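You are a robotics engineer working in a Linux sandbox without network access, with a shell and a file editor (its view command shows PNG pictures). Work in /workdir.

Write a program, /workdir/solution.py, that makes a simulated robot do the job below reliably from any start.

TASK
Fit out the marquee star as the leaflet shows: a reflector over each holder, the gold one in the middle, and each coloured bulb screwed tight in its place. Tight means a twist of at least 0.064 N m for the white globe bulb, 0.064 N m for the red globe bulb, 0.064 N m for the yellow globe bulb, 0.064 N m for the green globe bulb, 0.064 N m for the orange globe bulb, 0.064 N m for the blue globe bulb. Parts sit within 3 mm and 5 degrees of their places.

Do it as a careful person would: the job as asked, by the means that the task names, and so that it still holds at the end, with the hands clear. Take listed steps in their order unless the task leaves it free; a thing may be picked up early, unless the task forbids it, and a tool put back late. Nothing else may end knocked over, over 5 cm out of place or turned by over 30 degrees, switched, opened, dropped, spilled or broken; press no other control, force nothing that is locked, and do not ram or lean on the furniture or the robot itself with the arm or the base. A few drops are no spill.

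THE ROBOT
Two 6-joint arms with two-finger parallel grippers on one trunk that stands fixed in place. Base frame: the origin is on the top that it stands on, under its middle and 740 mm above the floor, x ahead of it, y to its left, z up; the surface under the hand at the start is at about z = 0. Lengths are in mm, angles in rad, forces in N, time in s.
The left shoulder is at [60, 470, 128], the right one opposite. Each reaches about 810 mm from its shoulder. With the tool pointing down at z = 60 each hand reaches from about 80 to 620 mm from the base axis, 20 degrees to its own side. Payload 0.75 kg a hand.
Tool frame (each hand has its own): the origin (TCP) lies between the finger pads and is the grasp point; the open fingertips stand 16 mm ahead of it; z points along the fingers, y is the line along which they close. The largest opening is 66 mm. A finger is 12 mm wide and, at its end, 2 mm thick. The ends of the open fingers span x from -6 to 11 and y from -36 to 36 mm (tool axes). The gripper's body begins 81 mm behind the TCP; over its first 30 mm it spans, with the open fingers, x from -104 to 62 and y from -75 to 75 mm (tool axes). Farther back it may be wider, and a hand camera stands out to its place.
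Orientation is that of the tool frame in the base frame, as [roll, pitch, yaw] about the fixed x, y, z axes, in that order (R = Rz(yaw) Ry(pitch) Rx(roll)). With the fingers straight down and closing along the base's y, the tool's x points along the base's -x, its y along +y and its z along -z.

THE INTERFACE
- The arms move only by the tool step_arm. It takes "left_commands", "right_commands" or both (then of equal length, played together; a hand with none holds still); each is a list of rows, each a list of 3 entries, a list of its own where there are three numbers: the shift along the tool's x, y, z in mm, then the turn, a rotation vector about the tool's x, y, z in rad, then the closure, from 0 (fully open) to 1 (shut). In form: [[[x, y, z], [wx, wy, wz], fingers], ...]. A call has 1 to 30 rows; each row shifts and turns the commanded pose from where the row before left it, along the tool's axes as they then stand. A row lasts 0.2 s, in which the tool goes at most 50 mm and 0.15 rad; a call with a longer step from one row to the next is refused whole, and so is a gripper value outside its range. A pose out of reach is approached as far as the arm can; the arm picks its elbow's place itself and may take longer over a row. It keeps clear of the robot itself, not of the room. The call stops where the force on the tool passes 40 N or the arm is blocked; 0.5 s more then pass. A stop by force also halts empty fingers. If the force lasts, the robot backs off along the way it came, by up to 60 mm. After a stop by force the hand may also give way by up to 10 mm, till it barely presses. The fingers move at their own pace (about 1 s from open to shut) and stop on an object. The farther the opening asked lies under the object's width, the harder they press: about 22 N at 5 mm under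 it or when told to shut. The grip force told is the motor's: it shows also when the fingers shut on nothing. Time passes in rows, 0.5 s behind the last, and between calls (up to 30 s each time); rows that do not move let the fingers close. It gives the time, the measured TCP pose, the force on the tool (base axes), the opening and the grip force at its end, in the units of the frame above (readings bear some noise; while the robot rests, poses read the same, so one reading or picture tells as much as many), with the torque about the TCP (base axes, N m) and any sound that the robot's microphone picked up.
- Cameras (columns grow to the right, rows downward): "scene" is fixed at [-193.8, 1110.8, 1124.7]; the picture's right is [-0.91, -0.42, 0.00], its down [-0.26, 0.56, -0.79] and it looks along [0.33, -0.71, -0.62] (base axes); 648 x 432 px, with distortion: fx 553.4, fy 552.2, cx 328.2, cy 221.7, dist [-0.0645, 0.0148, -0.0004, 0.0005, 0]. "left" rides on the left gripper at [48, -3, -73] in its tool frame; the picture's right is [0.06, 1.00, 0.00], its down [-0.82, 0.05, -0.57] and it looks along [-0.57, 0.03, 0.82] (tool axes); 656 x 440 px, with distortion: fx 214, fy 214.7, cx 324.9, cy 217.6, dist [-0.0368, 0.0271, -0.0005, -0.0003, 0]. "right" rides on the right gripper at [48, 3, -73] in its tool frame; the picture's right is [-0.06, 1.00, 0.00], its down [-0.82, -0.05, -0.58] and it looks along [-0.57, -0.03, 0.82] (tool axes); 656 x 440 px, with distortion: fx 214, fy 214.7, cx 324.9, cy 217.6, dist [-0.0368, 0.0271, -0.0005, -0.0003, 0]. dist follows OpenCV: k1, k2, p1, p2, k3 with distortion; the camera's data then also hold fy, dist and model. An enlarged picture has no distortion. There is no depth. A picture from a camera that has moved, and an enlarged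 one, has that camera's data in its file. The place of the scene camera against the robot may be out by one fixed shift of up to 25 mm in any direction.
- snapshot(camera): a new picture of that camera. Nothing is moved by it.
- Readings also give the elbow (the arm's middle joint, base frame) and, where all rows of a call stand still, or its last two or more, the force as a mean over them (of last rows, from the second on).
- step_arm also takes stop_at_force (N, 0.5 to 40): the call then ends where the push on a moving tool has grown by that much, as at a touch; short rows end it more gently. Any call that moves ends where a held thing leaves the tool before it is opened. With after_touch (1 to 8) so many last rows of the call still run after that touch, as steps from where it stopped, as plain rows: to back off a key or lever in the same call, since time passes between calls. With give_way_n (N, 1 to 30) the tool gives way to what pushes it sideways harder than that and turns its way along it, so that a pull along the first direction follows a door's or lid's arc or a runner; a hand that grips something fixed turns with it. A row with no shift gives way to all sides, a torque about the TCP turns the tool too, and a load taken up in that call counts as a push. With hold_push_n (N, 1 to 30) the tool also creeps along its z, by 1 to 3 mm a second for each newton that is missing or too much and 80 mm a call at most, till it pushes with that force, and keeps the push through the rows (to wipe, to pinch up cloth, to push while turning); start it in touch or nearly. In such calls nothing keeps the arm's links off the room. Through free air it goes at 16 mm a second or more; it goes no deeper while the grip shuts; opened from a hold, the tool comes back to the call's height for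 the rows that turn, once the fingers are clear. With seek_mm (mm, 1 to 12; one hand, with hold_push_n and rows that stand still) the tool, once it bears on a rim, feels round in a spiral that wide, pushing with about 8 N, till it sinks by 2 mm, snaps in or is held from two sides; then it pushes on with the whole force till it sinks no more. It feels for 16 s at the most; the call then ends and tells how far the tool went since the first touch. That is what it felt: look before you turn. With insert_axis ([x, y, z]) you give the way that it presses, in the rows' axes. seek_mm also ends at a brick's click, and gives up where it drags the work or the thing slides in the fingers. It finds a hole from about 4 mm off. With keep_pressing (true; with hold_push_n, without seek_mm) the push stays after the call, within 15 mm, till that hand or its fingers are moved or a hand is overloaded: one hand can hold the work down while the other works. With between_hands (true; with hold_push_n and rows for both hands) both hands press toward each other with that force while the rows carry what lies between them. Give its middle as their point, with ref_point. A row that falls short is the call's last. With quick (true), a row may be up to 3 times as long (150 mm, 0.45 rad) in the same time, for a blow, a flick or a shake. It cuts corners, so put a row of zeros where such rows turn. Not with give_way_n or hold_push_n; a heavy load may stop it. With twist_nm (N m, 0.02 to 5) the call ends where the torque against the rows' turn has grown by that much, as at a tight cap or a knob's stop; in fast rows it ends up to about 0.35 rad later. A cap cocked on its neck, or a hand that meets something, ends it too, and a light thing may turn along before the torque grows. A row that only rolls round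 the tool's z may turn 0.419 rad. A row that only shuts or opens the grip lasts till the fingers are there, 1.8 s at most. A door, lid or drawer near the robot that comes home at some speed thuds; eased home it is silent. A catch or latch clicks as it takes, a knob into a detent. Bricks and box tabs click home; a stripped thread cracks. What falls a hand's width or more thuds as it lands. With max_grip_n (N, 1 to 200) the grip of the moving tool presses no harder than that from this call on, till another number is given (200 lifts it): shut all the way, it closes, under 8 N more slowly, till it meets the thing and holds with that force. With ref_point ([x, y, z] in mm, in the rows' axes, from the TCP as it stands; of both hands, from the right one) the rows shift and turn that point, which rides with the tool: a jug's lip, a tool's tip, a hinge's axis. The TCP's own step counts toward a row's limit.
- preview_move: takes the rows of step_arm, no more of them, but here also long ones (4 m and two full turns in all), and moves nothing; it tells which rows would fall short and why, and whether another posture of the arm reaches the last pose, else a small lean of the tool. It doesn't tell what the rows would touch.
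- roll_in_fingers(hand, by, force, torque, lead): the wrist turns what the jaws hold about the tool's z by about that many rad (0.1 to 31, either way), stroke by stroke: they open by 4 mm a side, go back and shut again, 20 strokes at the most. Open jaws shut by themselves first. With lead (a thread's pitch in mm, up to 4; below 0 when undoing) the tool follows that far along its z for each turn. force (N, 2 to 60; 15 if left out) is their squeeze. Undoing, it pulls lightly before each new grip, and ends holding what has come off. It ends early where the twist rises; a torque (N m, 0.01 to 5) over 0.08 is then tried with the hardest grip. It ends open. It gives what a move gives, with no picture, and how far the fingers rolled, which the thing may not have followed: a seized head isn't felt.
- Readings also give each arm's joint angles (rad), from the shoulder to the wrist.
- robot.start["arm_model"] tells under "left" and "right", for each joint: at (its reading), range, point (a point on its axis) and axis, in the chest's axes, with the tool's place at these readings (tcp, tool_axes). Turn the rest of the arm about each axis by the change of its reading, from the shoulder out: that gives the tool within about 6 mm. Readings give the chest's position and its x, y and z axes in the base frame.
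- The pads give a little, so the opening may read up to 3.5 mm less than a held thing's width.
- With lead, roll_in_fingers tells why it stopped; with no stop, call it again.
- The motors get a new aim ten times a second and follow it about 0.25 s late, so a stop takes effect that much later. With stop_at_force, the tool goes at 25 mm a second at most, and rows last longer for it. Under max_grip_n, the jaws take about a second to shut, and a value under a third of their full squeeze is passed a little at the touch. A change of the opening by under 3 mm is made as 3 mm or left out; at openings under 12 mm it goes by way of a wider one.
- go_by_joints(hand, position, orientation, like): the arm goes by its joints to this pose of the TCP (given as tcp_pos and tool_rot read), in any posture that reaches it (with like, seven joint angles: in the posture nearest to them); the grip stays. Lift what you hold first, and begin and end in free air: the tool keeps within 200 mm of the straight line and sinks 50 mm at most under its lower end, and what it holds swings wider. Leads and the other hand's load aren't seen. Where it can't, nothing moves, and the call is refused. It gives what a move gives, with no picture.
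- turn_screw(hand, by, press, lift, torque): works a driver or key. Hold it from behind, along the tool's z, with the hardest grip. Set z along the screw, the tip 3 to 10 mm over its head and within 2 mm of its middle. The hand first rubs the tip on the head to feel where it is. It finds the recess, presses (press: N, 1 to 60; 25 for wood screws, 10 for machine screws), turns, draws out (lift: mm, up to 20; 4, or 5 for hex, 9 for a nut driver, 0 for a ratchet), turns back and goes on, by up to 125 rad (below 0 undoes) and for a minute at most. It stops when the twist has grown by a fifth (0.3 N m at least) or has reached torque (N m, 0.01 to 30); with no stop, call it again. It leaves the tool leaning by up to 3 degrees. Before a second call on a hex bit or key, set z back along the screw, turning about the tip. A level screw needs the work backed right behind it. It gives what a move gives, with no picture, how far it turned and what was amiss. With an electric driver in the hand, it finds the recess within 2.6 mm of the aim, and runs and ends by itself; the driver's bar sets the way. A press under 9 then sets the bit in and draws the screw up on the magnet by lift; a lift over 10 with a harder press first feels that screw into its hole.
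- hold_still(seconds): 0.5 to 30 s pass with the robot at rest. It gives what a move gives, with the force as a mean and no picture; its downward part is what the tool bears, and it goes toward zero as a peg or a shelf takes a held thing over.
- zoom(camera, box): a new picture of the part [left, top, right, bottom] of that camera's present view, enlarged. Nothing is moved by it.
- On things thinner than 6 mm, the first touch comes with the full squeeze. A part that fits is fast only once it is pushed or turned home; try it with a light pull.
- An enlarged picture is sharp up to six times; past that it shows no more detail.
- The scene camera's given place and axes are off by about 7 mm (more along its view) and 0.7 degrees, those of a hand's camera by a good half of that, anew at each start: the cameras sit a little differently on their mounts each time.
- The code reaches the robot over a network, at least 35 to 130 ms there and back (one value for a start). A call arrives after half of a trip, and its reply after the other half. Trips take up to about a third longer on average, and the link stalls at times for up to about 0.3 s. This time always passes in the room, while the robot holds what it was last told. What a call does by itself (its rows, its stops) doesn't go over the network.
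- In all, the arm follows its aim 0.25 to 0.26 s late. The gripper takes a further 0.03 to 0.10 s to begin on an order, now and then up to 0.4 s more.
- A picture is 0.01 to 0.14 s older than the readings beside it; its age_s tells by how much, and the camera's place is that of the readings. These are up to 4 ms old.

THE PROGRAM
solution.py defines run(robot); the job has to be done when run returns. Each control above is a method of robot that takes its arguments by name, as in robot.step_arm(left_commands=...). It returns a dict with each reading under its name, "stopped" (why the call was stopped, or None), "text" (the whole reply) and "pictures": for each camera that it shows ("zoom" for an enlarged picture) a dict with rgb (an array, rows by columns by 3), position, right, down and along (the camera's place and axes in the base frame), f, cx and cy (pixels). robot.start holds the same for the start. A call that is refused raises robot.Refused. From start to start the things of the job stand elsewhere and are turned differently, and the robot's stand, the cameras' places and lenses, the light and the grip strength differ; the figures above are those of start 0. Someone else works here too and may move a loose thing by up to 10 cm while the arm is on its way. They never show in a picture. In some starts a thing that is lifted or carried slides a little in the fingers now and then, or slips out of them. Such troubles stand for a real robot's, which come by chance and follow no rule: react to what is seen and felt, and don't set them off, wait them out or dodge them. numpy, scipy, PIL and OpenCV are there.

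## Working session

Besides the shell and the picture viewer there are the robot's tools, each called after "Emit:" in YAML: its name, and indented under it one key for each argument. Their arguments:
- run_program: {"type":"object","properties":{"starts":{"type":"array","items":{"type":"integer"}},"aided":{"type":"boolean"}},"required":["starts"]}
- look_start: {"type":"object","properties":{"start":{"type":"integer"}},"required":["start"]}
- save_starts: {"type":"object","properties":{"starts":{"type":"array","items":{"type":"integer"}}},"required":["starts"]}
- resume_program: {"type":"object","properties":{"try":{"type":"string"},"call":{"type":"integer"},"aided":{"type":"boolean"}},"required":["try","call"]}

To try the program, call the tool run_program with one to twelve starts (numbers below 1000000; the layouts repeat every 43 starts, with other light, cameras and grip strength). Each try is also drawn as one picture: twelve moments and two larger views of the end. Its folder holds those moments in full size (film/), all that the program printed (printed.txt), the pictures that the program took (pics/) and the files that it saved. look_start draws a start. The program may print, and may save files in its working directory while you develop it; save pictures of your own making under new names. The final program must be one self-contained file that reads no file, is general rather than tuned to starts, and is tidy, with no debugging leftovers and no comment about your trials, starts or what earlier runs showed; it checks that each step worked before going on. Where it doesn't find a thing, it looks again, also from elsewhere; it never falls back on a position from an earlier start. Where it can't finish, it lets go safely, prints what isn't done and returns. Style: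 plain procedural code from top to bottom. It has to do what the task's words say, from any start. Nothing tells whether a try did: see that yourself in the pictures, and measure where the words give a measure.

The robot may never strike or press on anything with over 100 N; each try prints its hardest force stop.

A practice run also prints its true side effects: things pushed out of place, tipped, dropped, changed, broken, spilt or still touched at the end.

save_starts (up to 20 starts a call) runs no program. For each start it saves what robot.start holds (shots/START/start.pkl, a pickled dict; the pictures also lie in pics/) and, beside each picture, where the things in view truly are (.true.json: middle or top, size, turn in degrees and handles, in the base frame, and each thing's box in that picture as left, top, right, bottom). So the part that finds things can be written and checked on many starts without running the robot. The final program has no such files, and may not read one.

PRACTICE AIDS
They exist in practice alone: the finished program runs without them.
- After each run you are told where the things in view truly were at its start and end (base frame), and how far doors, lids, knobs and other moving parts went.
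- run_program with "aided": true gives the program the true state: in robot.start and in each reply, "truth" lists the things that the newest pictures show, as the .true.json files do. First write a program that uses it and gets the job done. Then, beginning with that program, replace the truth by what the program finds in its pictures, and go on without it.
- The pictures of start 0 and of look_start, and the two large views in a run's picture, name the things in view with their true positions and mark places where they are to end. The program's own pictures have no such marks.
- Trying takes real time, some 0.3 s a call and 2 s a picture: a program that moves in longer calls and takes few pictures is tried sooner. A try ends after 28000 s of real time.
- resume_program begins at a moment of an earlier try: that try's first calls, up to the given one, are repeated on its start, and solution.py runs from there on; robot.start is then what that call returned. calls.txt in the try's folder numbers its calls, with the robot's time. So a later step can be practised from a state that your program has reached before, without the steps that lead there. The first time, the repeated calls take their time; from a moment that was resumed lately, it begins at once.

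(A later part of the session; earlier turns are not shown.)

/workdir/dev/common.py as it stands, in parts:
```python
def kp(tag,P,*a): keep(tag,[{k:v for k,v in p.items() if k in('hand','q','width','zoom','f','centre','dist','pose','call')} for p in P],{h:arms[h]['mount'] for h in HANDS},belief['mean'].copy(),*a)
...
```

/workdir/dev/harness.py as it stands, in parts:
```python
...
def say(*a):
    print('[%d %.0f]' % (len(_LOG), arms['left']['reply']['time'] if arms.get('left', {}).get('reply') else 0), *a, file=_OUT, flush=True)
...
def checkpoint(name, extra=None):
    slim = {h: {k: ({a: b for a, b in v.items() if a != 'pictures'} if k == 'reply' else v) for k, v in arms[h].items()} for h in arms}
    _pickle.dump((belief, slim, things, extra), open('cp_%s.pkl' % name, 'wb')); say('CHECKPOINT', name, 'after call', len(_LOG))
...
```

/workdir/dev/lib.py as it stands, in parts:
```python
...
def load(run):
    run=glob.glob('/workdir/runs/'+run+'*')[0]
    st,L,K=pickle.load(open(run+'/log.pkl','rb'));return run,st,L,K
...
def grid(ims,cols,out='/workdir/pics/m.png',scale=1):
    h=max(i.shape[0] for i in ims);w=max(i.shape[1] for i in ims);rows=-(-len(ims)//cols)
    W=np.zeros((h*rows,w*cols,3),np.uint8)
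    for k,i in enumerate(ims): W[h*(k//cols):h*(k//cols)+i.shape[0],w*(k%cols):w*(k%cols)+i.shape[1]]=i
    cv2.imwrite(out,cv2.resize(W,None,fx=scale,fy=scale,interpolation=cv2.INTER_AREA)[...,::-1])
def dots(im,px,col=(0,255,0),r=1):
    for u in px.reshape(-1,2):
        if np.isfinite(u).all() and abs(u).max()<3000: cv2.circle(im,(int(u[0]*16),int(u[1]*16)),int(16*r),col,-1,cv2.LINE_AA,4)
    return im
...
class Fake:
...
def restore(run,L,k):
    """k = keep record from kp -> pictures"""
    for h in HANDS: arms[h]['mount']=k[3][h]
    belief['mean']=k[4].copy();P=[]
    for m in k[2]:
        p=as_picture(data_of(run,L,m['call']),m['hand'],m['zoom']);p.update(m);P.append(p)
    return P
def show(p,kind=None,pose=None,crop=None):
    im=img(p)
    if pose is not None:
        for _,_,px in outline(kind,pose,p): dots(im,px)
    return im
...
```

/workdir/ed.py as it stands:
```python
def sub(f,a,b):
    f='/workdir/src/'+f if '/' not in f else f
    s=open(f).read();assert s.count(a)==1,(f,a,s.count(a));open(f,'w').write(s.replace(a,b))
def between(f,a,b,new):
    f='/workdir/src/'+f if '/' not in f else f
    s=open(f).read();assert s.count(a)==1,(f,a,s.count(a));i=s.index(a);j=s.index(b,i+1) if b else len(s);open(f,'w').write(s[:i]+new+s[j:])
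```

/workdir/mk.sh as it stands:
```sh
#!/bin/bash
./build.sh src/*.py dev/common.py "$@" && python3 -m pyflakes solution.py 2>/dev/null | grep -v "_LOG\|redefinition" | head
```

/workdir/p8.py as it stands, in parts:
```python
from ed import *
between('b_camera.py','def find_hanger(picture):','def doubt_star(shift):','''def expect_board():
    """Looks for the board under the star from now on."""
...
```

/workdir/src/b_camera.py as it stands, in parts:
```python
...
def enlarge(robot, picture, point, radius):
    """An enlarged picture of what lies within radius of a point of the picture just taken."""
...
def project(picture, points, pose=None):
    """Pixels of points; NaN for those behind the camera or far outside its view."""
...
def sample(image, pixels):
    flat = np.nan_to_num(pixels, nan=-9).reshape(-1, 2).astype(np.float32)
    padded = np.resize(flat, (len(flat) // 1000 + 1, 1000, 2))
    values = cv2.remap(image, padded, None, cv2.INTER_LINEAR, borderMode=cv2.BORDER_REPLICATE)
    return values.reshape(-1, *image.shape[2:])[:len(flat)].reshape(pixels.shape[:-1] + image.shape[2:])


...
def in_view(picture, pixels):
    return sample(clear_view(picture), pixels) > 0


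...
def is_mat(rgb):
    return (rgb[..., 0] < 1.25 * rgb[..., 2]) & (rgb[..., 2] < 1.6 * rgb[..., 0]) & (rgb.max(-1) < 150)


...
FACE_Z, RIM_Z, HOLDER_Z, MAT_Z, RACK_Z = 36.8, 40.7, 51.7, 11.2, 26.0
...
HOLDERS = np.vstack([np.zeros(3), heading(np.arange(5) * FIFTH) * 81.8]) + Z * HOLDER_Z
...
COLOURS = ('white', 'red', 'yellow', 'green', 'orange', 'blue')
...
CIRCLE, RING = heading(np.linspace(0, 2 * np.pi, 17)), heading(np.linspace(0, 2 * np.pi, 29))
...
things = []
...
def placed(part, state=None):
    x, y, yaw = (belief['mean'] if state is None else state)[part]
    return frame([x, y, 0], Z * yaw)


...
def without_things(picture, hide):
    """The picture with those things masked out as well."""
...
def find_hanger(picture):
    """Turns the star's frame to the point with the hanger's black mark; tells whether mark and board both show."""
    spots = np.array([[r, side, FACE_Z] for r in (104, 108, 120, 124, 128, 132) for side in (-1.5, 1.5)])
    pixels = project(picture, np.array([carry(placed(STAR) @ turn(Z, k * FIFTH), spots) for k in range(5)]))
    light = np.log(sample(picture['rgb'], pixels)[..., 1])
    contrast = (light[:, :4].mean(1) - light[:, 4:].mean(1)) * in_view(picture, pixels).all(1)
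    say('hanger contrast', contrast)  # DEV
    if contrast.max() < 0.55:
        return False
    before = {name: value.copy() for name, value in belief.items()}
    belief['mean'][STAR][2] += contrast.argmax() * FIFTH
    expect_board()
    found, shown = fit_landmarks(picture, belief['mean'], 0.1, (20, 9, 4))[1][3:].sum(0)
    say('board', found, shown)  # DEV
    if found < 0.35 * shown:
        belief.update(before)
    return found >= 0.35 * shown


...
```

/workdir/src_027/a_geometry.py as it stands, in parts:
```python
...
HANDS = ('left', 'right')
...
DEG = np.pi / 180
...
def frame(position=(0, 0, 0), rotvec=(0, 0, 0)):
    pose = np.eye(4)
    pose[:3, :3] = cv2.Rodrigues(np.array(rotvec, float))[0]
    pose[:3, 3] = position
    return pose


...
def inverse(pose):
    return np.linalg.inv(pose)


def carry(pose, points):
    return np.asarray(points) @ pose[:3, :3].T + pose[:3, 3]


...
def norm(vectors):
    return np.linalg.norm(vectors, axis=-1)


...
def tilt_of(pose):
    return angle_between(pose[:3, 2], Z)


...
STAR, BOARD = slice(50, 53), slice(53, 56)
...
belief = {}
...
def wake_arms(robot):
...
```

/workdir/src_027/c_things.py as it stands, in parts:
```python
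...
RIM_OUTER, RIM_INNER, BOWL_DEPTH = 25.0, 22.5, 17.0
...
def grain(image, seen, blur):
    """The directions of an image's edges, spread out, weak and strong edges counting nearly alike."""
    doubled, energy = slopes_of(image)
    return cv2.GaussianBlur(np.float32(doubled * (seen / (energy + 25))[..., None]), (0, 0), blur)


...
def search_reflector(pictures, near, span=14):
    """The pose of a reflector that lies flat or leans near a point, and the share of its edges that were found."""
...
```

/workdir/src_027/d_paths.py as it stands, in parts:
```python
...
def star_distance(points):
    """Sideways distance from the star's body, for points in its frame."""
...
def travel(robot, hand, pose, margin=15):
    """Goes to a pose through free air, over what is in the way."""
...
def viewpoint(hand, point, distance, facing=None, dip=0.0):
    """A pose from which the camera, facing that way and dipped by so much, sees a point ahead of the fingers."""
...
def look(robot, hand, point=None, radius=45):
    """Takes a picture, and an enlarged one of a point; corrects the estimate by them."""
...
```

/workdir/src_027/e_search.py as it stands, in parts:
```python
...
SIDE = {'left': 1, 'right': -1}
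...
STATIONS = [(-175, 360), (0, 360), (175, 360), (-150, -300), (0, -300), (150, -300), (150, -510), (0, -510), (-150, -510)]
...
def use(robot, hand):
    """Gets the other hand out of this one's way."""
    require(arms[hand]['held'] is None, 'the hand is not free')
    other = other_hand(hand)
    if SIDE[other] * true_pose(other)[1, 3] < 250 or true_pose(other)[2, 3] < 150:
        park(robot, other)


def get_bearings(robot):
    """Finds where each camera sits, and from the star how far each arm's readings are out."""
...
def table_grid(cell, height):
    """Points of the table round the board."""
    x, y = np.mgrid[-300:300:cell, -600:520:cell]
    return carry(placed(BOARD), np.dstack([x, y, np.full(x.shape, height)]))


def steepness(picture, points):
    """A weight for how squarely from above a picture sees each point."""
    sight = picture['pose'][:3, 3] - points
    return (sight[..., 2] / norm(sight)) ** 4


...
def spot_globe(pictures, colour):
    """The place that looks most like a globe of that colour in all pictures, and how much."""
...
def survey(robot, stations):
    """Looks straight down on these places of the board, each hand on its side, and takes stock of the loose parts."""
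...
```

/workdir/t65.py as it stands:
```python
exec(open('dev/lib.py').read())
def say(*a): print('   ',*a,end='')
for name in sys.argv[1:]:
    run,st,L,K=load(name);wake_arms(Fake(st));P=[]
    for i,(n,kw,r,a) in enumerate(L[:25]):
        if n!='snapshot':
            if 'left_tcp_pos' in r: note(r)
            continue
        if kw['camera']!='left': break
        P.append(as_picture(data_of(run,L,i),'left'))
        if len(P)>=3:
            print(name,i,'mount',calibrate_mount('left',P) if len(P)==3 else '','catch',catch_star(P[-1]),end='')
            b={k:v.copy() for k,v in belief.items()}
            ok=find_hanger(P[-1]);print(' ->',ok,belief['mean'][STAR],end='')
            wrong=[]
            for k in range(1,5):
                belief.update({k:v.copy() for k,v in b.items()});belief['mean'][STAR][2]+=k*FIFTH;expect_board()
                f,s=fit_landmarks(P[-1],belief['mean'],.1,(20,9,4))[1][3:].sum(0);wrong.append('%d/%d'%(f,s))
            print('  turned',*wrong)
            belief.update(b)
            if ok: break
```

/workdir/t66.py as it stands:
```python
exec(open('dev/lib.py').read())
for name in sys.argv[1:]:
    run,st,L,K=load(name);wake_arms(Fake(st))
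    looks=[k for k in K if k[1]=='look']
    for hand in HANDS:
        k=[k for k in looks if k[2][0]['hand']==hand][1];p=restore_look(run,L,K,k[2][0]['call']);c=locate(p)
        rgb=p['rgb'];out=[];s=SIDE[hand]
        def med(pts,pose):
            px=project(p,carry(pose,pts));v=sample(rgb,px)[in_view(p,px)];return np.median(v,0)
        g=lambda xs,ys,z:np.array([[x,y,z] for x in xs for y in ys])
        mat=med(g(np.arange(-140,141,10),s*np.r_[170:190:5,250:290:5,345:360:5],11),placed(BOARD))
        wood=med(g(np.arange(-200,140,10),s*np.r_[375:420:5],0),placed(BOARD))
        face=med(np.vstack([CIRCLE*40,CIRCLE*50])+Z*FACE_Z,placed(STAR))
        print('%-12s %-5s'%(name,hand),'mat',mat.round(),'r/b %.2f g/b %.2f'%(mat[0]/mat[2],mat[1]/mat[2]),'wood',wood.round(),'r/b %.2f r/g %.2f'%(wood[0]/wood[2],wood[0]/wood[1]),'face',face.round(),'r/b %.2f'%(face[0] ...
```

```bash
cd /workdir; python3 - <<'EOF'
from ed import *
sub('b_camera.py',"    return (rgb[..., 0] < 1.25 * rgb[..., 2]) & (rgb[..., 2] < 1.6 * rgb[..., 0]) & (rgb.max(-1) < 150)","    return (rgb[..., 0] < 1.5 * rgb[..., 2]) & (rgb[..., 2] < 1.6 * rgb[..., 0]) & (rgb.max(-1) < 160)")
sub('b_camera.py',"contrast.max() < 0.55","contrast.max() < 0.4")
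sub('b_camera.py',"    if found < 0.35 * shown:\n        belief.update(before)\n    return found >= 0.35 * shown","    if found < 0.15 * shown:\n        belief.update(before)\n    return found >= 0.15 * shown")
EOF
python3 t66.py $(cd runs; ls -d 027_start16 028_start{2,8,9,18} 022_start{4,17} ) | cut -c1-19,122-; python3 t65.py 027_start16 028_start2 022_start4 028_start18 028_start8 | grep board
```

```text
022_start17  left  1.14 [105 176  35  96  16 102]
022_start17  right 1.21 [135 177  20  66  14  72]
022_start4   left  /b 1.00 [ 97 175  39  96   0 102]
022_start4   right 1.16 [135 176  37  66  66  71]
027_start16  left  1.26 [ 95 176  10  96   0 102]
027_start16  right 1.08 [136 174  28  66  62  68]
028_start18  left  1.15 [104 175  21  96  21 102]
028_start18  right 1.19 [132 176  31  66  41  68]
028_start2   left  1.23 [ 54 178  27  96  21 102]
028_start2   right 1.25 [138 177  23  67  48  68]
028_start8   left  1.03 [114 175  41  96  22 102]
028_start8   right 1.13 [130 177  35  66  43  70]
028_start9   left  1.00 [110 173  42  96  20 102]
028_start9   right 1.05 [134 176  19  65  31  68]
027_start16 9 mount True catch True    hanger contrast [ 0.88  0.05  0.03  0.06 -0.33]    board 111 304 -> True [354.4  -46.3    0.07]  turned 1/178 4/125 1/147 1/184
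028_start2 13 mount  catch True    hanger contrast [ 0.94  0.16 -0.   -0.33 -0.02]    board 105 309 -> True [349.9  -47.38  -0.01]  turned 7/218 5/135 1/131 2/145
022_start4 13 mount  catch True    hanger contrast [ 0.56  0.06 -0.   -0.08 -0.  ]    board 107 303 -> True [350.81 -42.65   0.02]  turned 0/220 3/131 2/127 1/135
028_start18 9 mount True catch True    hanger contrast [ 0.84  0.05  0.01  0.05 -0.28]    board 108 297 -> True [364.84 -42.92   0.04]  turned 0/201 4/122 2/130 3/187
028_start8 13 mount  catch True    hanger contrast [ 0.95  0.11  0.04 -0.3  -0.03]    board 127 296 -> True [350.8  -37.19   0.01]  turned 0/229 7/131 1/138 2/144
```

```bash
cd /workdir; cat > p9.py <<'EOF'
from ed import *
between('e_search.py','def steepness(picture, points):','def spot_globe','''def steepness(picture, points):
    """A weight for how squarely from above a picture sees each point."""
    sight = picture['pose'][:3, 3] - points
    return (sight[..., 2] / norm(sight)) ** 4


def parts(kind, colour=None):
    return [thing for thing in things if thing['kind'] == kind and colour in (None, thing['colour'])]


def forget(thing):
    things[:] = [other for other in things if other is not thing]


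def ring_places(picture):
    """Places under the camera where edges run round in rings of a reflector's size, the clearest first."""
    cell = 1.5
    ground = table_grid(cell, 22.0)
    ground[star_distance(carry(inverse(placed(STAR)), ground)) < 5, 2] = FACE_Z + BOWL_DEPTH
    rows, columns = np.mgrid[-18:19, -18:19] * cell
    radius, doubled = np.hypot(rows, columns), 2 * np.arctan2(rows, columns)
    ring = ((radius > 7) & (radius < 27)) / np.maximum(radius, 1)
    ring = np.float32(ring / ring.sum())
    pixels = project(picture, ground)
    seen = in_view(without_things(picture, things), pixels)
    edges = grain(sample(picture['rgb'], pixels), seen, 0.8)
    score = (cv2.filter2D(edges[..., 0], -1, ring * np.cos(doubled)) + cv2.filter2D(edges[..., 1], -1, ring * np.sin(doubled)))
    peaks = (score == ndimage.maximum_filter(score, 21)) & (score > 0.13) & (steepness(picture, ground) > 0.25)
    say('rings', np.sort(score[peaks])[::-1])  # DEV
    return ground[peaks][np.argsort(-score[peaks])]


def metal_of(picture, pose):
    """A gold reflector shows far less blue, against its red, than a silver one that mirrors the wood."""
    pixels = project(picture, carry(pose, np.vstack([RING * 23.7, RING * 20 - Z * 8.5, RING * 16 - Z * 10.5])))
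    red, _, blue = sample(picture['rgb'], pixels)[in_view(picture, pixels)].T + 3
    return 'gold' if np.percentile(blue / red, 10) < 0.34 else 'silver'


def is_vacant(point):
    return all(norm(thing['pose'][:3, 3] - point) > 22 for thing in things)


def spot_reflectors(robot, picture):
    """Adds the loose reflectors that the picture just taken shows, each checked in an enlarged one."""
    for place in ring_places(picture)[:7]:
        if len(parts('reflector')) < len(HOLDERS) and is_vacant(place):
            close_up = enlarge(robot, picture, place, 45)
            pose, share = search_reflector([close_up], place)
            kp('ring', [picture, close_up], place, pose, share); say('ring', close_up['call'], place, pose[:3, 3], 'tilt %.0f share %.2f' % (tilt_of(pose) / DEG, share))  # DEV
            if share > 0.62 and is_vacant(pose[:3, 3]):
                things.append({'kind': 'reflector', 'colour': metal_of(picture, pose), 'pose': pose, 'seat': None})
                say('spotted', things[-1]['colour'])  # DEV


''')
between('e_search.py','def best_views','def loose_parts','''def survey(robot, stations):
    """Looks straight down on these places of the board, each hand on its side, and takes stock of the loose parts."""
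    pictures = []
    things[:] = [thing for thing in things if thing['seat'] is not None]
    for hand in HANDS:
        use(robot, hand)
        for x, y in stations:
            if (y > 0) == (hand == 'left'):
                pose = viewpoint(hand, carry(placed(BOARD), [x, y, 20]), 170, -SIDE[hand] * np.pi / 2)
                if pose is not None:
                    travel(robot, hand, pose)
                    pictures += look(robot, hand)
                    spot_reflectors(robot, pictures[-1])
    for colour in COLOURS:
        if not parts('bulb', colour):
            centre, likeness = spot_globe(pictures, colour)
            say('spotted', colour, centre, '%.2f' % likeness)  # DEV
            if likeness > 0.35:
                things.append({'kind': 'bulb', 'colour': colour, 'pose': frame(centre), 'seat': None})


''')
EOF
python3 p9.py
cat > dev/x2.py <<'EOF'

def run(robot):
    wake_arms(robot)
    get_bearings(robot)
    survey(robot, STATIONS)
    known = [(t['kind'], t['colour'], t['pose']) for t in things]
    checkpoint('survey')
    say('--- all rings')
    global is_vacant, HOLDERS_N
    things[:] = []
    src = spot_reflectors
    def spot(robot, picture):
        for place in ring_places(picture)[:4]:
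            close_up = enlarge(robot, picture, place, 45)
            kp('ring2', [picture, close_up], place)
    if int(robot.start['right_tcp_pos'][0]) % 2 == 0:
        globals()['spot_reflectors'] = spot
        survey(robot, STATIONS[3:])
EOF
./mk.sh dev/x2.py; grep -n "best_views\|take_stock" src/*
```

```text
(no output)
```

Emit:
run_program:
  starts: [11,7,4,19,20,21,22,24]

```text
start 11: the program ran to its end; ended at 71 s after 82 calls; force stops 0; side effects: none; picture: runs/029_start11/film.png
truly, at the start (base frame, mm): gold reflector middle [374.0, 273.0, 20.0], turned -90.0 degrees; silver reflector middle [469.0, 273.0, 20.0], turned -90.0 degrees; silver reflector middle [279.0, 168.0, 20.0], turned -90.0 degrees; silver reflector middle [394.0, 148.0, 20.0], turned -48.0 degrees; silver reflector middle [469.0, 168.0, 20.0], turned -90.0 degrees; silver reflector middle [279.0, 273.0, 20.0], turned -90.0 degrees; white globe bulb middle [381.0, -439.0, 20.0], turned 160.0 degrees; red globe bulb middle [374.0, -262.0, 42.0], turned -90.0 degrees; yellow globe bulb middle [591.0, -366.0, 24.0], turned 62.0 degrees; green globe bulb middle [524.0, -250.0, 30.0], turned -14.0 degrees; orange globe bulb middle [279.0, -262.0, 42.0], turned -90.0 degrees; blue globe bulb middle [279.0, -367.0, 42.0], turned -90.0 degrees; marquee star middle [376.0, -47.0, 32.0], turned -90.0 degrees; black project board middle [374.0, -47.0, 13.0], turned -90.0 degrees; marquee star leaflet middle [648.0, -58.0, 133.0], turned -90.0 degrees; blue t-shirt middle [353.0, 485.0, 46.0], its own corners (two of the hem, then the upper outer ends) [[310.0, 386.0, 2.0], [328.0, 418.0, 1.0], [392.0, 388.0, 30.0], [378.0, 389.0, 4.0]], the middle of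 its top edge [374.0, 543.0, 79.0], 12% lying open
truly, at the end (base frame, mm): gold reflector middle [374.0, 273.0, 20.0], turned -90.0 degrees; silver reflector middle [469.0, 273.0, 20.0], turned -90.0 degrees; silver reflector middle [279.0, 168.0, 20.0], turned -90.0 degrees; silver reflector middle [394.0, 148.0, 20.0], turned -48.0 degrees; silver reflector middle [469.0, 168.0, 20.0], turned -90.0 degrees; silver reflector middle [279.0, 273.0, 20.0], turned -90.0 degrees; white globe bulb middle [381.0, -439.0, 20.0], turned 160.0 degrees; red globe bulb middle [374.0, -262.0, 42.0], turned -90.0 degrees; yellow globe bulb middle [591.0, -366.0, 24.0], turned 62.0 degrees; green globe bulb middle [524.0, -250.0, 30.0], turned -14.0 degrees; orange globe bulb middle [279.0, -262.0, 42.0], turned -90.0 degrees; blue globe bulb middle [279.0, -367.0, 42.0], turned -90.0 degrees; blue t-shirt middle [353.0, 485.0, 46.0], its own corners (two of the hem, then the upper outer ends) [[310.0, 386.0, 2.0], [328.0, 418.0, 1.0], [392.0, 388.0, 30.0], [378.0, 389.0, 4.0]], the middle of its top edge [374.0, 543.0, 79.0], 12% lying open; marquee star leaflet middle [648.0, -58.0, 133.0], turned -90.0 degrees; marquee star middle [376.0, -47.0, 32.0], turned -90.0 degrees

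start 7: the program ran to its end; ended at 82 s after 87 calls; force stops 0; side effects: none; picture: runs/029_start7/film.png
truly, at the start (base frame, mm): gold reflector middle [539.0, 325.0, 15.0], turned -177.0 degrees; silver reflector middle [469.0, 273.0, 20.0], turned -90.0 degrees; silver reflector middle [204.0, 256.0, 15.0], turned 173.0 degrees; silver reflector middle [347.0, 156.0, 20.0], turned 176.0 degrees; silver reflector middle [469.0, 168.0, 20.0], turned -90.0 degrees; silver reflector middle [279.0, 273.0, 20.0], turned -90.0 degrees; white globe bulb middle [374.0, -367.0, 42.0], turned -90.0 degrees; red globe bulb middle [374.0, -262.0, 42.0], turned -90.0 degrees; green globe bulb middle [469.0, -262.0, 42.0], turned -90.0 degrees; orange globe bulb middle [279.0, -262.0, 42.0], turned -90.0 degrees; blue globe bulb middle [324.0, -453.0, 20.0], turned -75.0 degrees; marquee star middle [376.0, -47.0, 32.0], turned -90.0 degrees; black project board middle [374.0, -47.0, 13.0], turned -90.0 degrees; marquee star leaflet middle [644.0, -47.0, 133.0], turned -90.0 degrees; blue t-shirt middle [353.0, 485.0, 46.0], its own corners (two of the hem, then the upper outer ends) [[310.0, 386.0, 2.0], [328.0, 418.0, 1.0], [392.0, 388.0, 30.0], [378.0, 389.0, 4.0]], the middle of its top edge [374.0, 543.0, 79.0], 12% lying open
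truly, at the end (base frame, mm): gold reflector middle [539.0, 325.0, 15.0], turned -177.0 degrees; silver reflector middle [469.0, 273.0, 20.0], turned -90.0 degrees; silver reflector middle [204.0, 256.0, 15.0], turned 173.0 degrees; silver reflector middle [347.0, 156.0, 20.0], turned 176.0 degrees; silver reflector middle [469.0, 168.0, 20.0], turned -90.0 degrees; silver reflector middle [279.0, 273.0, 20.0], turned -90.0 degrees; white globe bulb middle [374.0, -367.0, 42.0], turned -90.0 degrees; red globe bulb middle [374.0, -262.0, 42.0], turned -90.0 degrees; yellow globe bulb middle [488.0, -330.0, 30.0], turned 85.0 degrees; green globe bulb middle [469.0, -262.0, 42.0], turned -90.0 degrees; orange globe bulb middle [279.0, -262.0, 42.0], turned -90.0 degrees; blue globe bulb middle [324.0, -453.0, 20.0], turned -75.0 degrees; blue t-shirt middle [353.0, 485.0, 46.0], its own corners (two of the hem, then the upper outer ends) [[310.0, 386.0, 2.0], [328.0, 418.0, 1.0], [392.0, 388.0, 30.0], [378.0, 389.0, 4.0]], the middle of its top edge [374.0, 543.0, 79.0], 12% lying open; marquee star leaflet middle [644.0, -47.0, 133.0], turned -90.0 degrees; marquee star middle [376.0, -47.0, 32.0], turned -90.0 degrees

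start 4: the program ran to its end; ended at 57 s after 50 calls; force stops 0; side effects: none; picture: runs/029_start4/film.png
truly, at the start (base frame, mm): gold reflector middle [374.0, 273.0, 20.0], turned -90.0 degrees; silver reflector middle [469.0, 273.0, 20.0], turned -90.0 degrees; silver reflector middle [211.0, 329.0, 15.0], turned 72.0 degrees; silver reflector middle [374.0, 168.0, 20.0], turned -90.0 degrees; silver reflector middle [469.0, 168.0, 20.0], turned -90.0 degrees; silver reflector middle [279.0, 273.0, 20.0], turned -90.0 degrees; white globe bulb middle [315.0, -489.0, 16.0], turned -70.0 degrees; red globe bulb middle [359.0, -218.0, 28.0], turned 139.0 degrees; yellow globe bulb middle [521.0, -388.0, 30.0], turned 136.0 degrees; green globe bulb middle [511.0, -262.0, 33.0], turned -34.0 degrees; orange globe bulb middle [279.0, -262.0, 42.0], turned -90.0 degrees; blue globe bulb middle [271.0, -535.0, 17.0], turned 109.0 degrees; marquee star middle [376.0, -47.0, 32.0], turned -90.0 degrees; black project board middle [374.0, -47.0, 13.0], turned -90.0 degrees; marquee star leaflet middle [647.0, -35.0, 133.0], turned -90.0 degrees; blue t-shirt middle [353.0, 485.0, 46.0], its own corners (two of the hem, then the upper outer ends) [[310.0, 386.0, 2.0], [328.0, 418.0, 1.0], [392.0, 388.0, 30.0], [378.0, 389.0, 4.0]], the middle of its top edge [374.0, 543.0, 79.0], 12% lying open
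truly, at the end (base frame, mm): gold reflector middle [374.0, 273.0, 20.0], turned -90.0 degrees; silver reflector middle [469.0, 273.0, 20.0], turned -90.0 degrees; silver reflector middle [211.0, 329.0, 15.0], turned 72.0 degrees; silver reflector middle [374.0, 168.0, 20.0], turned -90.0 degrees; silver reflector middle [469.0, 168.0, 20.0], turned -90.0 degrees; silver reflector middle [279.0, 273.0, 20.0], turned -90.0 degrees; white globe bulb middle [315.0, -489.0, 16.0], turned -70.0 degrees; red globe bulb middle [359.0, -218.0, 28.0], turned 139.0 degrees; yellow globe bulb middle [521.0, -388.0, 30.0], turned 136.0 degrees; green globe bulb middle [511.0, -262.0, 33.0], turned -34.0 degrees; orange globe bulb middle [279.0, -262.0, 42.0], turned -90.0 degrees; blue globe bulb middle [271.0, -535.0, 17.0], turned 109.0 degrees; blue t-shirt middle [353.0, 485.0, 46.0], its own corners (two of the hem, then the upper outer ends) [[310.0, 386.0, 2.0], [328.0, 418.0, 1.0], [392.0, 388.0, 30.0], [378.0, 389.0, 4.0]], the middle of its top edge [374.0, 543.0, 79.0], 12% lying open; marquee star leaflet middle [647.0, -35.0, 133.0], turned -90.0 degrees; marquee star middle [376.0, -47.0, 32.0], turned -90.0 degrees

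start 19: the program ran to its end; ended at 57 s after 50 calls; force stops 0; side effects: none; picture: runs/029_start19/film.png
truly, at the start (base frame, mm): gold reflector middle [374.0, 273.0, 20.0], turned -90.0 degrees; silver reflector middle [469.0, 273.0, 20.0], turned -90.0 degrees; silver reflector middle [279.0, 168.0, 20.0], turned -90.0 degrees; silver reflector middle [374.0, 168.0, 20.0], turned -90.0 degrees; silver reflector middle [469.0, 168.0, 20.0], turned -90.0 degrees; silver reflector middle [279.0, 273.0, 20.0], turned -90.0 degrees; white globe bulb middle [445.0, -446.0, 20.0], turned -67.0 degrees; red globe bulb middle [406.0, -231.0, 32.0], turned 100.0 degrees; yellow globe bulb middle [469.0, -367.0, 42.0], turned -90.0 degrees; green globe bulb middle [469.0, -262.0, 42.0], turned -90.0 degrees; orange globe bulb middle [279.0, -262.0, 42.0], turned -90.0 degrees; blue globe bulb middle [266.0, -437.0, 20.0], turned 155.0 degrees; marquee star middle [376.0, -47.0, 32.0], turned -90.0 degrees; black project board middle [374.0, -47.0, 13.0], turned -90.0 degrees; marquee star leaflet middle [644.0, -47.0, 133.0], turned -90.0 degrees; blue t-shirt middle [353.0, 484.0, 46.0], its own corners (two of the hem, then the upper outer ends) [[311.0, 386.0, 2.0], [329.0, 418.0, 1.0], [392.0, 387.0, 30.0], [379.0, 388.0, 4.0]], the middle of its top edge [374.0, 543.0, 79.0], 12% lying open
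truly, at the end (base frame, mm): gold reflector middle [374.0, 273.0, 20.0], turned -90.0 degrees; silver reflector middle [469.0, 273.0, 20.0], turned -90.0 degrees; silver reflector middle [279.0, 168.0, 20.0], turned -90.0 degrees; silver reflector middle [374.0, 168.0, 20.0], turned -90.0 degrees; silver reflector middle [469.0, 168.0, 20.0], turned -90.0 degrees; silver reflector middle [279.0, 273.0, 20.0], turned -90.0 degrees; white globe bulb middle [445.0, -446.0, 20.0], turned -67.0 degrees; red globe bulb middle [406.0, -231.0, 32.0], turned 100.0 degrees; yellow globe bulb middle [469.0, -367.0, 42.0], turned -90.0 degrees; green globe bulb middle [469.0, -262.0, 42.0], turned -90.0 degrees; orange globe bulb middle [279.0, -262.0, 42.0], turned -90.0 degrees; blue globe bulb middle [266.0, -437.0, 20.0], turned 155.0 degrees; blue t-shirt middle [353.0, 484.0, 46.0], its own corners (two of the hem, then the upper outer ends) [[311.0, 386.0, 2.0], [329.0, 418.0, 1.0], [392.0, 387.0, 30.0], [379.0, 388.0, 4.0]], the middle of its top edge [374.0, 543.0, 79.0], 12% lying open; marquee star leaflet middle [644.0, -47.0, 133.0], turned -90.0 degrees; marquee star middle [376.0, -47.0, 32.0], turned -90.0 degrees

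start 20: the program ran to its end; ended at 64 s after 61 calls; force stops 0; side effects: none; picture: runs/029_start20/film.png
truly, at the start (base frame, mm): gold reflector middle [374.0, 273.0, 20.0], turned -90.0 degrees; silver reflector middle [544.0, 278.0, 15.0], turned 22.0 degrees; silver reflector middle [279.0, 168.0, 20.0], turned -90.0 degrees; silver reflector middle [374.0, 168.0, 20.0], turned -90.0 degrees; silver reflector middle [469.0, 148.0, 20.0], turned -31.0 degrees; silver reflector middle [206.0, 289.0, 16.0], turned 99.0 degrees; white globe bulb middle [394.0, -457.0, 20.0], turned 1.0 degrees; red globe bulb middle [374.0, -262.0, 42.0], turned -90.0 degrees; yellow globe bulb middle [527.0, -390.0, 30.0], turned -155.0 degrees; green globe bulb middle [394.0, -219.0, 27.0], turned 137.0 degrees; orange globe bulb middle [279.0, -262.0, 42.0], turned -90.0 degrees; blue globe bulb middle [276.0, -462.0, 20.0], turned -134.0 degrees; marquee star middle [376.0, -47.0, 32.0], turned -90.0 degrees; black project board middle [374.0, -47.0, 13.0], turned -90.0 degrees; marquee star leaflet middle [644.0, -47.0, 133.0], turned -90.0 degrees
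truly, at the end (base frame, mm): gold reflector middle [374.0, 273.0, 20.0], turned -90.0 degrees; silver reflector middle [544.0, 278.0, 15.0], turned 22.0 degrees; silver reflector middle [279.0, 168.0, 20.0], turned -90.0 degrees; silver reflector middle [374.0, 168.0, 20.0], turned -90.0 degrees; silver reflector middle [469.0, 148.0, 20.0], turned -31.0 degrees; silver reflector middle [206.0, 289.0, 16.0], turned 99.0 degrees; white globe bulb middle [394.0, -457.0, 20.0], turned 1.0 degrees; red globe bulb middle [374.0, -262.0, 42.0], turned -90.0 degrees; yellow globe bulb middle [527.0, -390.0, 30.0], turned -155.0 degrees; green globe bulb middle [394.0, -219.0, 27.0], turned 137.0 degrees; orange globe bulb middle [279.0, -262.0, 42.0], turned -90.0 degrees; blue globe bulb middle [276.0, -462.0, 20.0], turned -134.0 degrees; blue t-shirt middle [353.0, 485.0, 46.0], its own corners (two of the hem, then the upper outer ends) [[310.0, 386.0, 2.0], [328.0, 418.0, 1.0], [392.0, 388.0, 30.0], [378.0, 389.0, 4.0]], the middle of its top edge [374.0, 543.0, 79.0], 12% lying open; marquee star leaflet middle [644.0, -47.0, 133.0], turned -90.0 degrees; marquee star middle [376.0, -47.0, 32.0], turned -90.0 degrees

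start 21: the program ran to its end; ended at 79 s after 88 calls; force stops 0; side effects: none; picture: runs/029_start21/film.png
truly, at the start (base frame, mm): gold reflector middle [206.0, 261.0, 16.0], turned 76.0 degrees; silver reflector middle [469.0, 273.0, 20.0], turned -90.0 degrees; silver reflector middle [279.0, 168.0, 20.0], turned -90.0 degrees; silver reflector middle [374.0, 168.0, 20.0], turned -90.0 degrees; silver reflector middle [469.0, 168.0, 20.0], turned -90.0 degrees; silver reflector middle [279.0, 273.0, 20.0], turned -90.0 degrees; white globe bulb middle [249.0, -457.0, 16.0], turned -122.0 degrees; red globe bulb middle [374.0, -262.0, 42.0], turned -90.0 degrees; yellow globe bulb middle [520.0, -394.0, 35.0], turned -27.0 degrees; green globe bulb middle [460.0, -210.0, 35.0], turned 109.0 degrees; orange globe bulb middle [279.0, -262.0, 42.0], turned -90.0 degrees; blue globe bulb middle [325.0, -455.0, 20.0], turned 41.0 degrees; marquee star middle [376.0, -47.0, 32.0], turned -90.0 degrees; black project board middle [374.0, -47.0, 13.0], turned -90.0 degrees; marquee star leaflet middle [644.0, -47.0, 133.0], turned -90.0 degrees
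truly, at the end (base frame, mm): gold reflector middle [206.0, 261.0, 16.0], turned 76.0 degrees; silver reflector middle [469.0, 273.0, 20.0], turned -90.0 degrees; silver reflector middle [279.0, 168.0, 20.0], turned -90.0 degrees; silver reflector middle [374.0, 168.0, 20.0], turned -90.0 degrees; silver reflector middle [469.0, 168.0, 20.0], turned -90.0 degrees; silver reflector middle [279.0, 273.0, 20.0], turned -90.0 degrees; white globe bulb middle [249.0, -457.0, 16.0], turned -122.0 degrees; red globe bulb middle [374.0, -262.0, 42.0], turned -90.0 degrees; yellow globe bulb middle [520.0, -394.0, 35.0], turned -27.0 degrees; green globe bulb middle [460.0, -210.0, 35.0], turned 109.0 degrees; orange globe bulb middle [279.0, -262.0, 42.0], turned -90.0 degrees; blue globe bulb middle [325.0, -455.0, 20.0], turned 41.0 degrees; blue t-shirt middle [353.0, 484.0, 46.0], its own corners (two of the hem, then the upper outer ends) [[311.0, 386.0, 2.0], [329.0, 418.0, 1.0], [392.0, 387.0, 30.0], [379.0, 388.0, 4.0]], the middle of its top edge [374.0, 543.0, 79.0], 12% lying open; marquee star leaflet middle [644.0, -47.0, 133.0], turned -90.0 degrees; marquee star middle [376.0, -47.0, 32.0], turned -90.0 degrees

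start 22: the program ran to its end; ended at 95 s after 130 calls; force stops 0; side effects: none; picture: runs/029_start22/film.png
truly, at the start (base frame, mm): gold reflector middle [374.0, 273.0, 20.0], turned -90.0 degrees; silver reflector middle [469.0, 273.0, 20.0], turned -90.0 degrees; silver reflector middle [279.0, 168.0, 20.0], turned -90.0 degrees; silver reflector middle [374.0, 168.0, 20.0], turned -90.0 degrees; silver reflector middle [472.0, 139.0, 20.0], turned 9.0 degrees; silver reflector middle [279.0, 273.0, 20.0], turned -90.0 degrees; white globe bulb middle [374.0, -367.0, 42.0], turned -90.0 degrees; red globe bulb middle [335.0, -226.0, 31.0], turned 126.0 degrees; yellow globe bulb middle [521.0, -352.0, 31.0], turned -157.0 degrees; green globe bulb middle [468.0, -225.0, 30.0], turned 90.0 degrees; orange globe bulb middle [279.0, -262.0, 42.0], turned -90.0 degrees; blue globe bulb middle [256.0, -447.0, 20.0], turned 11.0 degrees; marquee star middle [376.0, -47.0, 32.0], turned -90.0 degrees; black project board middle [374.0, -47.0, 13.0], turned -90.0 degrees; marquee star leaflet middle [644.0, -47.0, 133.0], turned -90.0 degrees; blue t-shirt middle [353.0, 484.0, 46.0], its own corners (two of the hem, then the upper outer ends) [[311.0, 386.0, 2.0], [329.0, 418.0, 1.0], [392.0, 387.0, 30.0], [379.0, 388.0, 4.0]], the middle of its top edge [374.0, 543.0, 79.0], 12% lying open
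truly, at the end (base frame, mm): gold reflector middle [374.0, 273.0, 20.0], turned -90.0 degrees; silver reflector middle [469.0, 273.0, 20.0], turned -90.0 degrees; silver reflector middle [279.0, 168.0, 20.0], turned -90.0 degrees; silver reflector middle [374.0, 168.0, 20.0], turned -90.0 degrees; silver reflector middle [472.0, 139.0, 20.0], turned 9.0 degrees; silver reflector middle [279.0, 273.0, 20.0], turned -90.0 degrees; white globe bulb middle [374.0, -367.0, 42.0], turned -90.0 degrees; red globe bulb middle [335.0, -226.0, 31.0], turned 126.0 degrees; yellow globe bulb middle [521.0, -352.0, 31.0], turned -157.0 degrees; green globe bulb middle [468.0, -225.0, 30.0], turned 90.0 degrees; orange globe bulb middle [279.0, -262.0, 42.0], turned -90.0 degrees; blue globe bulb middle [256.0, -447.0, 20.0], turned 11.0 degrees; blue t-shirt middle [353.0, 484.0, 46.0], its own corners (two of the hem, then the upper outer ends) [[311.0, 386.0, 2.0], [329.0, 418.0, 1.0], [392.0, 387.0, 30.0], [379.0, 388.0, 4.0]], the middle of its top edge [374.0, 543.0, 79.0], 12% lying open; marquee star leaflet middle [644.0, -47.0, 133.0], turned -90.0 degrees; marquee star middle [376.0, -47.0, 32.0], turned -90.0 degrees

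start 24: the program ran to its end; ended at 56 s after 51 calls; force stops 0; side effects: none; picture: runs/029_start24/film.png
truly, at the start (base frame, mm): gold reflector middle [374.0, 273.0, 20.0], turned -90.0 degrees; silver reflector middle [469.0, 273.0, 20.0], turned -90.0 degrees; silver reflector middle [279.0, 168.0, 20.0], turned -90.0 degrees; silver reflector middle [374.0, 168.0, 20.0], turned -90.0 degrees; silver reflector middle [469.0, 168.0, 20.0], turned -90.0 degrees; silver reflector middle [544.0, 286.0, 15.0], turned -95.0 degrees; white globe bulb middle [385.0, -436.0, 20.0], turned 13.0 degrees; red globe bulb middle [374.0, -262.0, 42.0], turned -90.0 degrees; yellow globe bulb middle [494.0, -403.0, 31.0], turned -141.0 degrees; green globe bulb middle [469.0, -262.0, 42.0], turned -90.0 degrees; orange globe bulb middle [295.0, -227.0, 31.0], turned 131.0 degrees; blue globe bulb middle [248.0, -449.0, 20.0], turned 80.0 degrees; marquee star middle [376.0, -47.0, 32.0], turned -90.0 degrees; black project board middle [374.0, -47.0, 13.0], turned -90.0 degrees; marquee star leaflet middle [644.0, -47.0, 133.0], turned -90.0 degrees
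truly, at the end (base frame, mm): gold reflector middle [374.0, 273.0, 20.0], turned -90.0 degrees; silver reflector middle [469.0, 273.0, 20.0], turned -90.0 degrees; silver reflector middle [279.0, 168.0, 20.0], turned -90.0 degrees; silver reflector middle [374.0, 168.0, 20.0], turned -90.0 degrees; silver reflector middle [469.0, 168.0, 20.0], turned -90.0 degrees; silver reflector middle [544.0, 286.0, 15.0], turned -95.0 degrees; white globe bulb middle [385.0, -436.0, 20.0], turned 13.0 degrees; red globe bulb middle [374.0, -262.0, 42.0], turned -90.0 degrees; yellow globe bulb middle [494.0, -403.0, 31.0], turned -141.0 degrees; green globe bulb middle [469.0, -262.0, 42.0], turned -90.0 degrees; orange globe bulb middle [295.0, -227.0, 31.0], turned 131.0 degrees; blue globe bulb middle [248.0, -449.0, 20.0], turned 80.0 degrees; blue t-shirt middle [353.0, 484.0, 46.0], its own corners (two of the hem, then the upper outer ends) [[311.0, 386.0, 2.0], [329.0, 418.0, 1.0], [392.0, 387.0, 30.0], [379.0, 388.0, 4.0]], the middle of its top edge [374.0, 543.0, 79.0], 12% lying open; marquee star leaflet middle [644.0, -47.0, 133.0], turned -90.0 degrees; marquee star middle [376.0, -47.0, 32.0], turned -90.0 degrees
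```

```bash
cd /workdir; for s in 11 7 22 20; do echo "== $s"; sed '/--- all/,$d' runs/029_start$s/out.txt | grep -E "ring|spotted (gold|silver)" | cut -d' ' -f3- | sed 's/\.[0-9][0-9]* / /g; s/\.[0-9]*\]/]/g' | tr -s ' ' | grep -v "^rings" | paste -sd' ' | sed 's/ ring /\n/g; s/spotted//g' | cut -c1-90; done; grep -h rings runs/029_start22/out.txt | head -4
```

```text
== 11
ring 20 [280 269 22. ] [281 268 29] tilt 0 share 0.99  silver
21 [285 152 22. ] [281 162 29] tilt 1 share 0.99  silver
22 [388 264 22. ] [376 267 30] tilt 0 share 0.90  gold
23 [419 339 22. ] [426 331 36] tilt 45 share 0.09
24 [316 339 22. ] [307 338 35] tilt 47 share 0.11
25 [385 338 22. ] [394 336 35 ] tilt 49 share 0.10
26 [263 337 22. ] [265 337 22] tilt 42 share 0.10
29 [398 130 22. ] [392 140 25] tilt 1 share 0.99  silver
30 [467 268 22. ] [468 267 28] tilt 0 share 0.98  silver
31 [479 152 22. ] [467 162 27] tilt 0 share 0.94  silver
== 7
ring 24 [275 276 22. ] [276 274 30] tilt 0 share 0.98  silver
25 [202 257 22. ] [197 255 24] tilt 29 share 0.87  silver
26 [415 351 22. ] [412 350 36] tilt 50 share 0.11
27 [263. 400 22. ] [263 408 17] tilt 3 share 0.20
28 [312 347 22. ] [307 349 23] tilt 41 share 0.11
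29 [258 343 22. ] [259 345 23] tilt 43 share 0.12
30 [379 347 22. ] [391 341 36. ] tilt 44 share 0.13
33 [463 280 22. ] [464 278 29] tilt 0 share 0.98  silver
34 [345 147 22. ] [344 158 28] tilt 0 share 0.99  silver
35 [465 176 22. ] [466 172 28] tilt 0 share 0.93  silver
36 [534 336 22. ] [536 334 24. ] tilt 26 share 0.95  gold
== 22
ring 24 [282 271 22. ] [284 270 29] tilt 0 share 0.99  silver
25 [286 155 22. ] [283 164 29] tilt 0 share 0.99  silver
26 [390 265 22. ] [379 269 29] tilt 0 share 0.93  gold
27 [422 340 22. ] [428 331 36] tilt 46 share 0.15
28 [319 339 22. ] [309 341 35] tilt 45 share 0.12
29 [266 339 22. ] [267 340 23. ] tilt 42 share 0.12
30 [386 338 22. ] [396 337 35] tilt 45 share 0.14
33 [378 153 22. ] [375 162 27] tilt 0 share 0.99  silver
34 [469 268 22. ] [470 266 28] tilt 0 share 0.98  silver
35 [278 338 22. ] [282 340 36] tilt 47 share 0.12
36 [512 298 22. ] [498 298 21] tilt 33 share 0.19
37 [243 303 22. ] [253 300 23] tilt 30 share 0.15
38 [334 339 22. ] [326 338 24 ] tilt 44 share 0.14
39 [436 339 22. ] [439 339 36] tilt 44 share 0.10
42 [519 301 22. ] [510 295 34] tilt 24 share 0.15
43 [446 344 22. ] [441 331 22] tilt 32 share 0.11
44 [410 346 22. ] [417 341 36] tilt 47 share 0.12
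45 [490 336 22. ] [487 328 22] tilt 38 share 0.11
46 [347 341 22. ] [341 334 23] tilt 41 share 0.09
47 [376 345 22. ] [378 333 35] tilt 44 share 0.12
48 [516 152 22. ] [510 155 35] tilt 46 share 0.18
51 [ 284 -234 22. ] [ 285 -244 27] tilt 4 share 0.30
52 [ 395 -360 22. ] [ 398. -363 16] tilt 4 share 0.26
53 [ 254 -266 22. ] [ 240 -268 32] tilt 27 share 0.16
54 [ 341 -372 22. ] [ 351 -368 22] tilt 33 share 0.16
55 [ 257 -371 22. ] [ 263 -365 35] tilt 49 share 0.18
56 [ 225 -401 22. ] [ 230 -391 22] tilt 31 share 0.16
57 [ 241 -445 22. ] [ 245 -448 22] tilt 38 share 0.32
60 [ 526 -358 22. ] [ 522 -356 22] tilt 22 share 0.28
61 [ 336 -204 22. ] [ 333 -219 22] tilt 26 share 0.30
62 [ 366 -359 22. ] [ 366 -365 20] tilt 25 share 0.23
63 [ 313 -265 22. ] [ 323 -252 36] tilt 46 share 0.37
64 [ 370 -263 22. ] [ 357 -259 35 ] tilt 45 share 0.27
65 [ 502 -439 22. ] [ 494 -440 21] tilt 40 share 0.10
66 [ 453 -235 22. ] [ 467 -222 22] tilt 27 share 0.32
69 [ 339 -357. 22. ] [ 348 -363 23] tilt 28 share 0.20
70 [ 516 -358 22. ] [ 520 -359 23] tilt 32 share 0.24
71 [ 468 -209 22. ] [ 465 -215 16] tilt 2 share 0.29
72 [ 482 -266 22. ] [ 472 -258 22 ] tilt 35 share 0.29
73 [ 481 -373 22. ] [ 481 -370 24] tilt 41 share 0.16
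74 [ 514 -403 22. ] [ 509 -399 21] tilt 42 share 0.19
75 [ 494 -436 22. ] [ 497 -440 22] tilt 27 share 0.14
78 [ 512 -414 22. ] [ 496 -421 22] tilt 47 share 0.43
79 [ 494 -454 22. ] [ 484 -440 35] tilt 45 share 0.35
80 [ 444 -452 22. ] [ 449 -439 35] tilt 46 share 0.32
81 [ 446 -413 22. ] [ 440 -420 21] tilt 46 share 0.33
82 [ 441 -629 22. ] [ 446 -625 35] tilt 43 share 0.11
83 [ 400 -629 22. ] [ 396 -629 23] tilt 30 share 0.10
86 [ 430 -452 22. ] [ 442 -439 37] tilt 49 share 0.33
87 [ 298 -448 22. ] [ 301 -434 36] tilt 48 share 0.52
88 [ 373 -374 22. ] [ 359 -364 35] tilt 43 share 0.50
89 [ 346 -453 22. ] [ 333 -438 35 ] tilt 44 share 0.31
90 [ 155 -511 22. ] [ 164 -527 23 ] tilt 43 share 0.31
91 [ 462 -412 22. ] [ 449 -396 37] tilt 46 share 0.84  gold
== 20
ring 24 [285 155 22. ] [280 165 29] tilt 0 share 0.99  silver
25 [388 266 22. ] [376 270 30] tilt 0 share 0.93  gold
26 [208 288 22. ] [203 287 25] tilt 34 share 0.85  silver
27 [420 343 22. ] [426 333 36] tilt 46 share 0.16
28 [317 343 22. ] [307 335 35] tilt 41 share 0.13
29 [270 397 22. ] [269 402 21] tilt 24 share 0.23
30 [386 341 22. ] [395 334 35] tilt 44 share 0.14
33 [377 153 22. ] [374 163 26 ] tilt 1 share 0.99  silver
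34 [275 340 22. ] [281 343 35] tilt 46 share 0.13
35 [546 273 22. ] [548 273 24] tilt 29 share 0.98  silver
36 [435 340 22. ] [433 342 23] tilt 44 share 0.12
37 [330 341 22. ] [330 344 36] tilt 51 share 0.14
38 [479 338 22. ] [465 342 23] tilt 45 share 0.17
39 [398 341 22. ] [391 342 36] tilt 47 share 0.10
42 [444 345 22. ] [442 342 35] tilt 45 share 0.13
43 [344 344 22. ] [333 331 36] tilt 45 share 0.15
44 [486 340 22. ] [489 341 37 ] tilt 48 share 0.17
45 [409 348 22. ] [405 341 23 ] tilt 45 share 0.11
46 [373. 347 22. ] [358 332 37] tilt 46 share 0.16
47 [519 305 22. ] [511 301 22] tilt 27 share 0.18
48 [553 198 22. ] [567 186 36] tilt 50 share 0.65  silver
[24 34] rings [0.6  0.53 0.5  0.23 0.21 0.21 0.19 0.19 0.16 0.16]
[33 38] rings [0.51 0.51 0.2  0.2  0.19 0.19 0.19 0.19 0.17 0.17 0.15 0.14]
[42 43] rings [0.22 0.22 0.2  0.2  0.19 0.18 0.15 0.14 0.14]
[51 49] rings [0.55 0.5  0.25 0.22 0.2  0.2  0.2  0.19 0.18 0.18 0.16 0.14 0.14]
```

```bash
cd /workdir; cat > t67.py <<'EOF'
exec(open('dev/lib.py').read())
ims=[]
for a in sys.argv[1:]:
    name,call=a.split(':');run,st,L,K=load(name);wake_arms(Fake(st))
    k=[k for k in K if k[1]=='ring' and k[2][1]['call']==int(call)][0];P=restore(run,L,k)
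    ims+=[dots(show(P[0]),project(P[0],k[5]),r=3),show(P[1],'reflector',k[6])]
grid(ims,2,scale=.8)
EOF
python3 t67.py 029_start22:91 029_start20:48 029_start20:33
```

```text
(no output)
```

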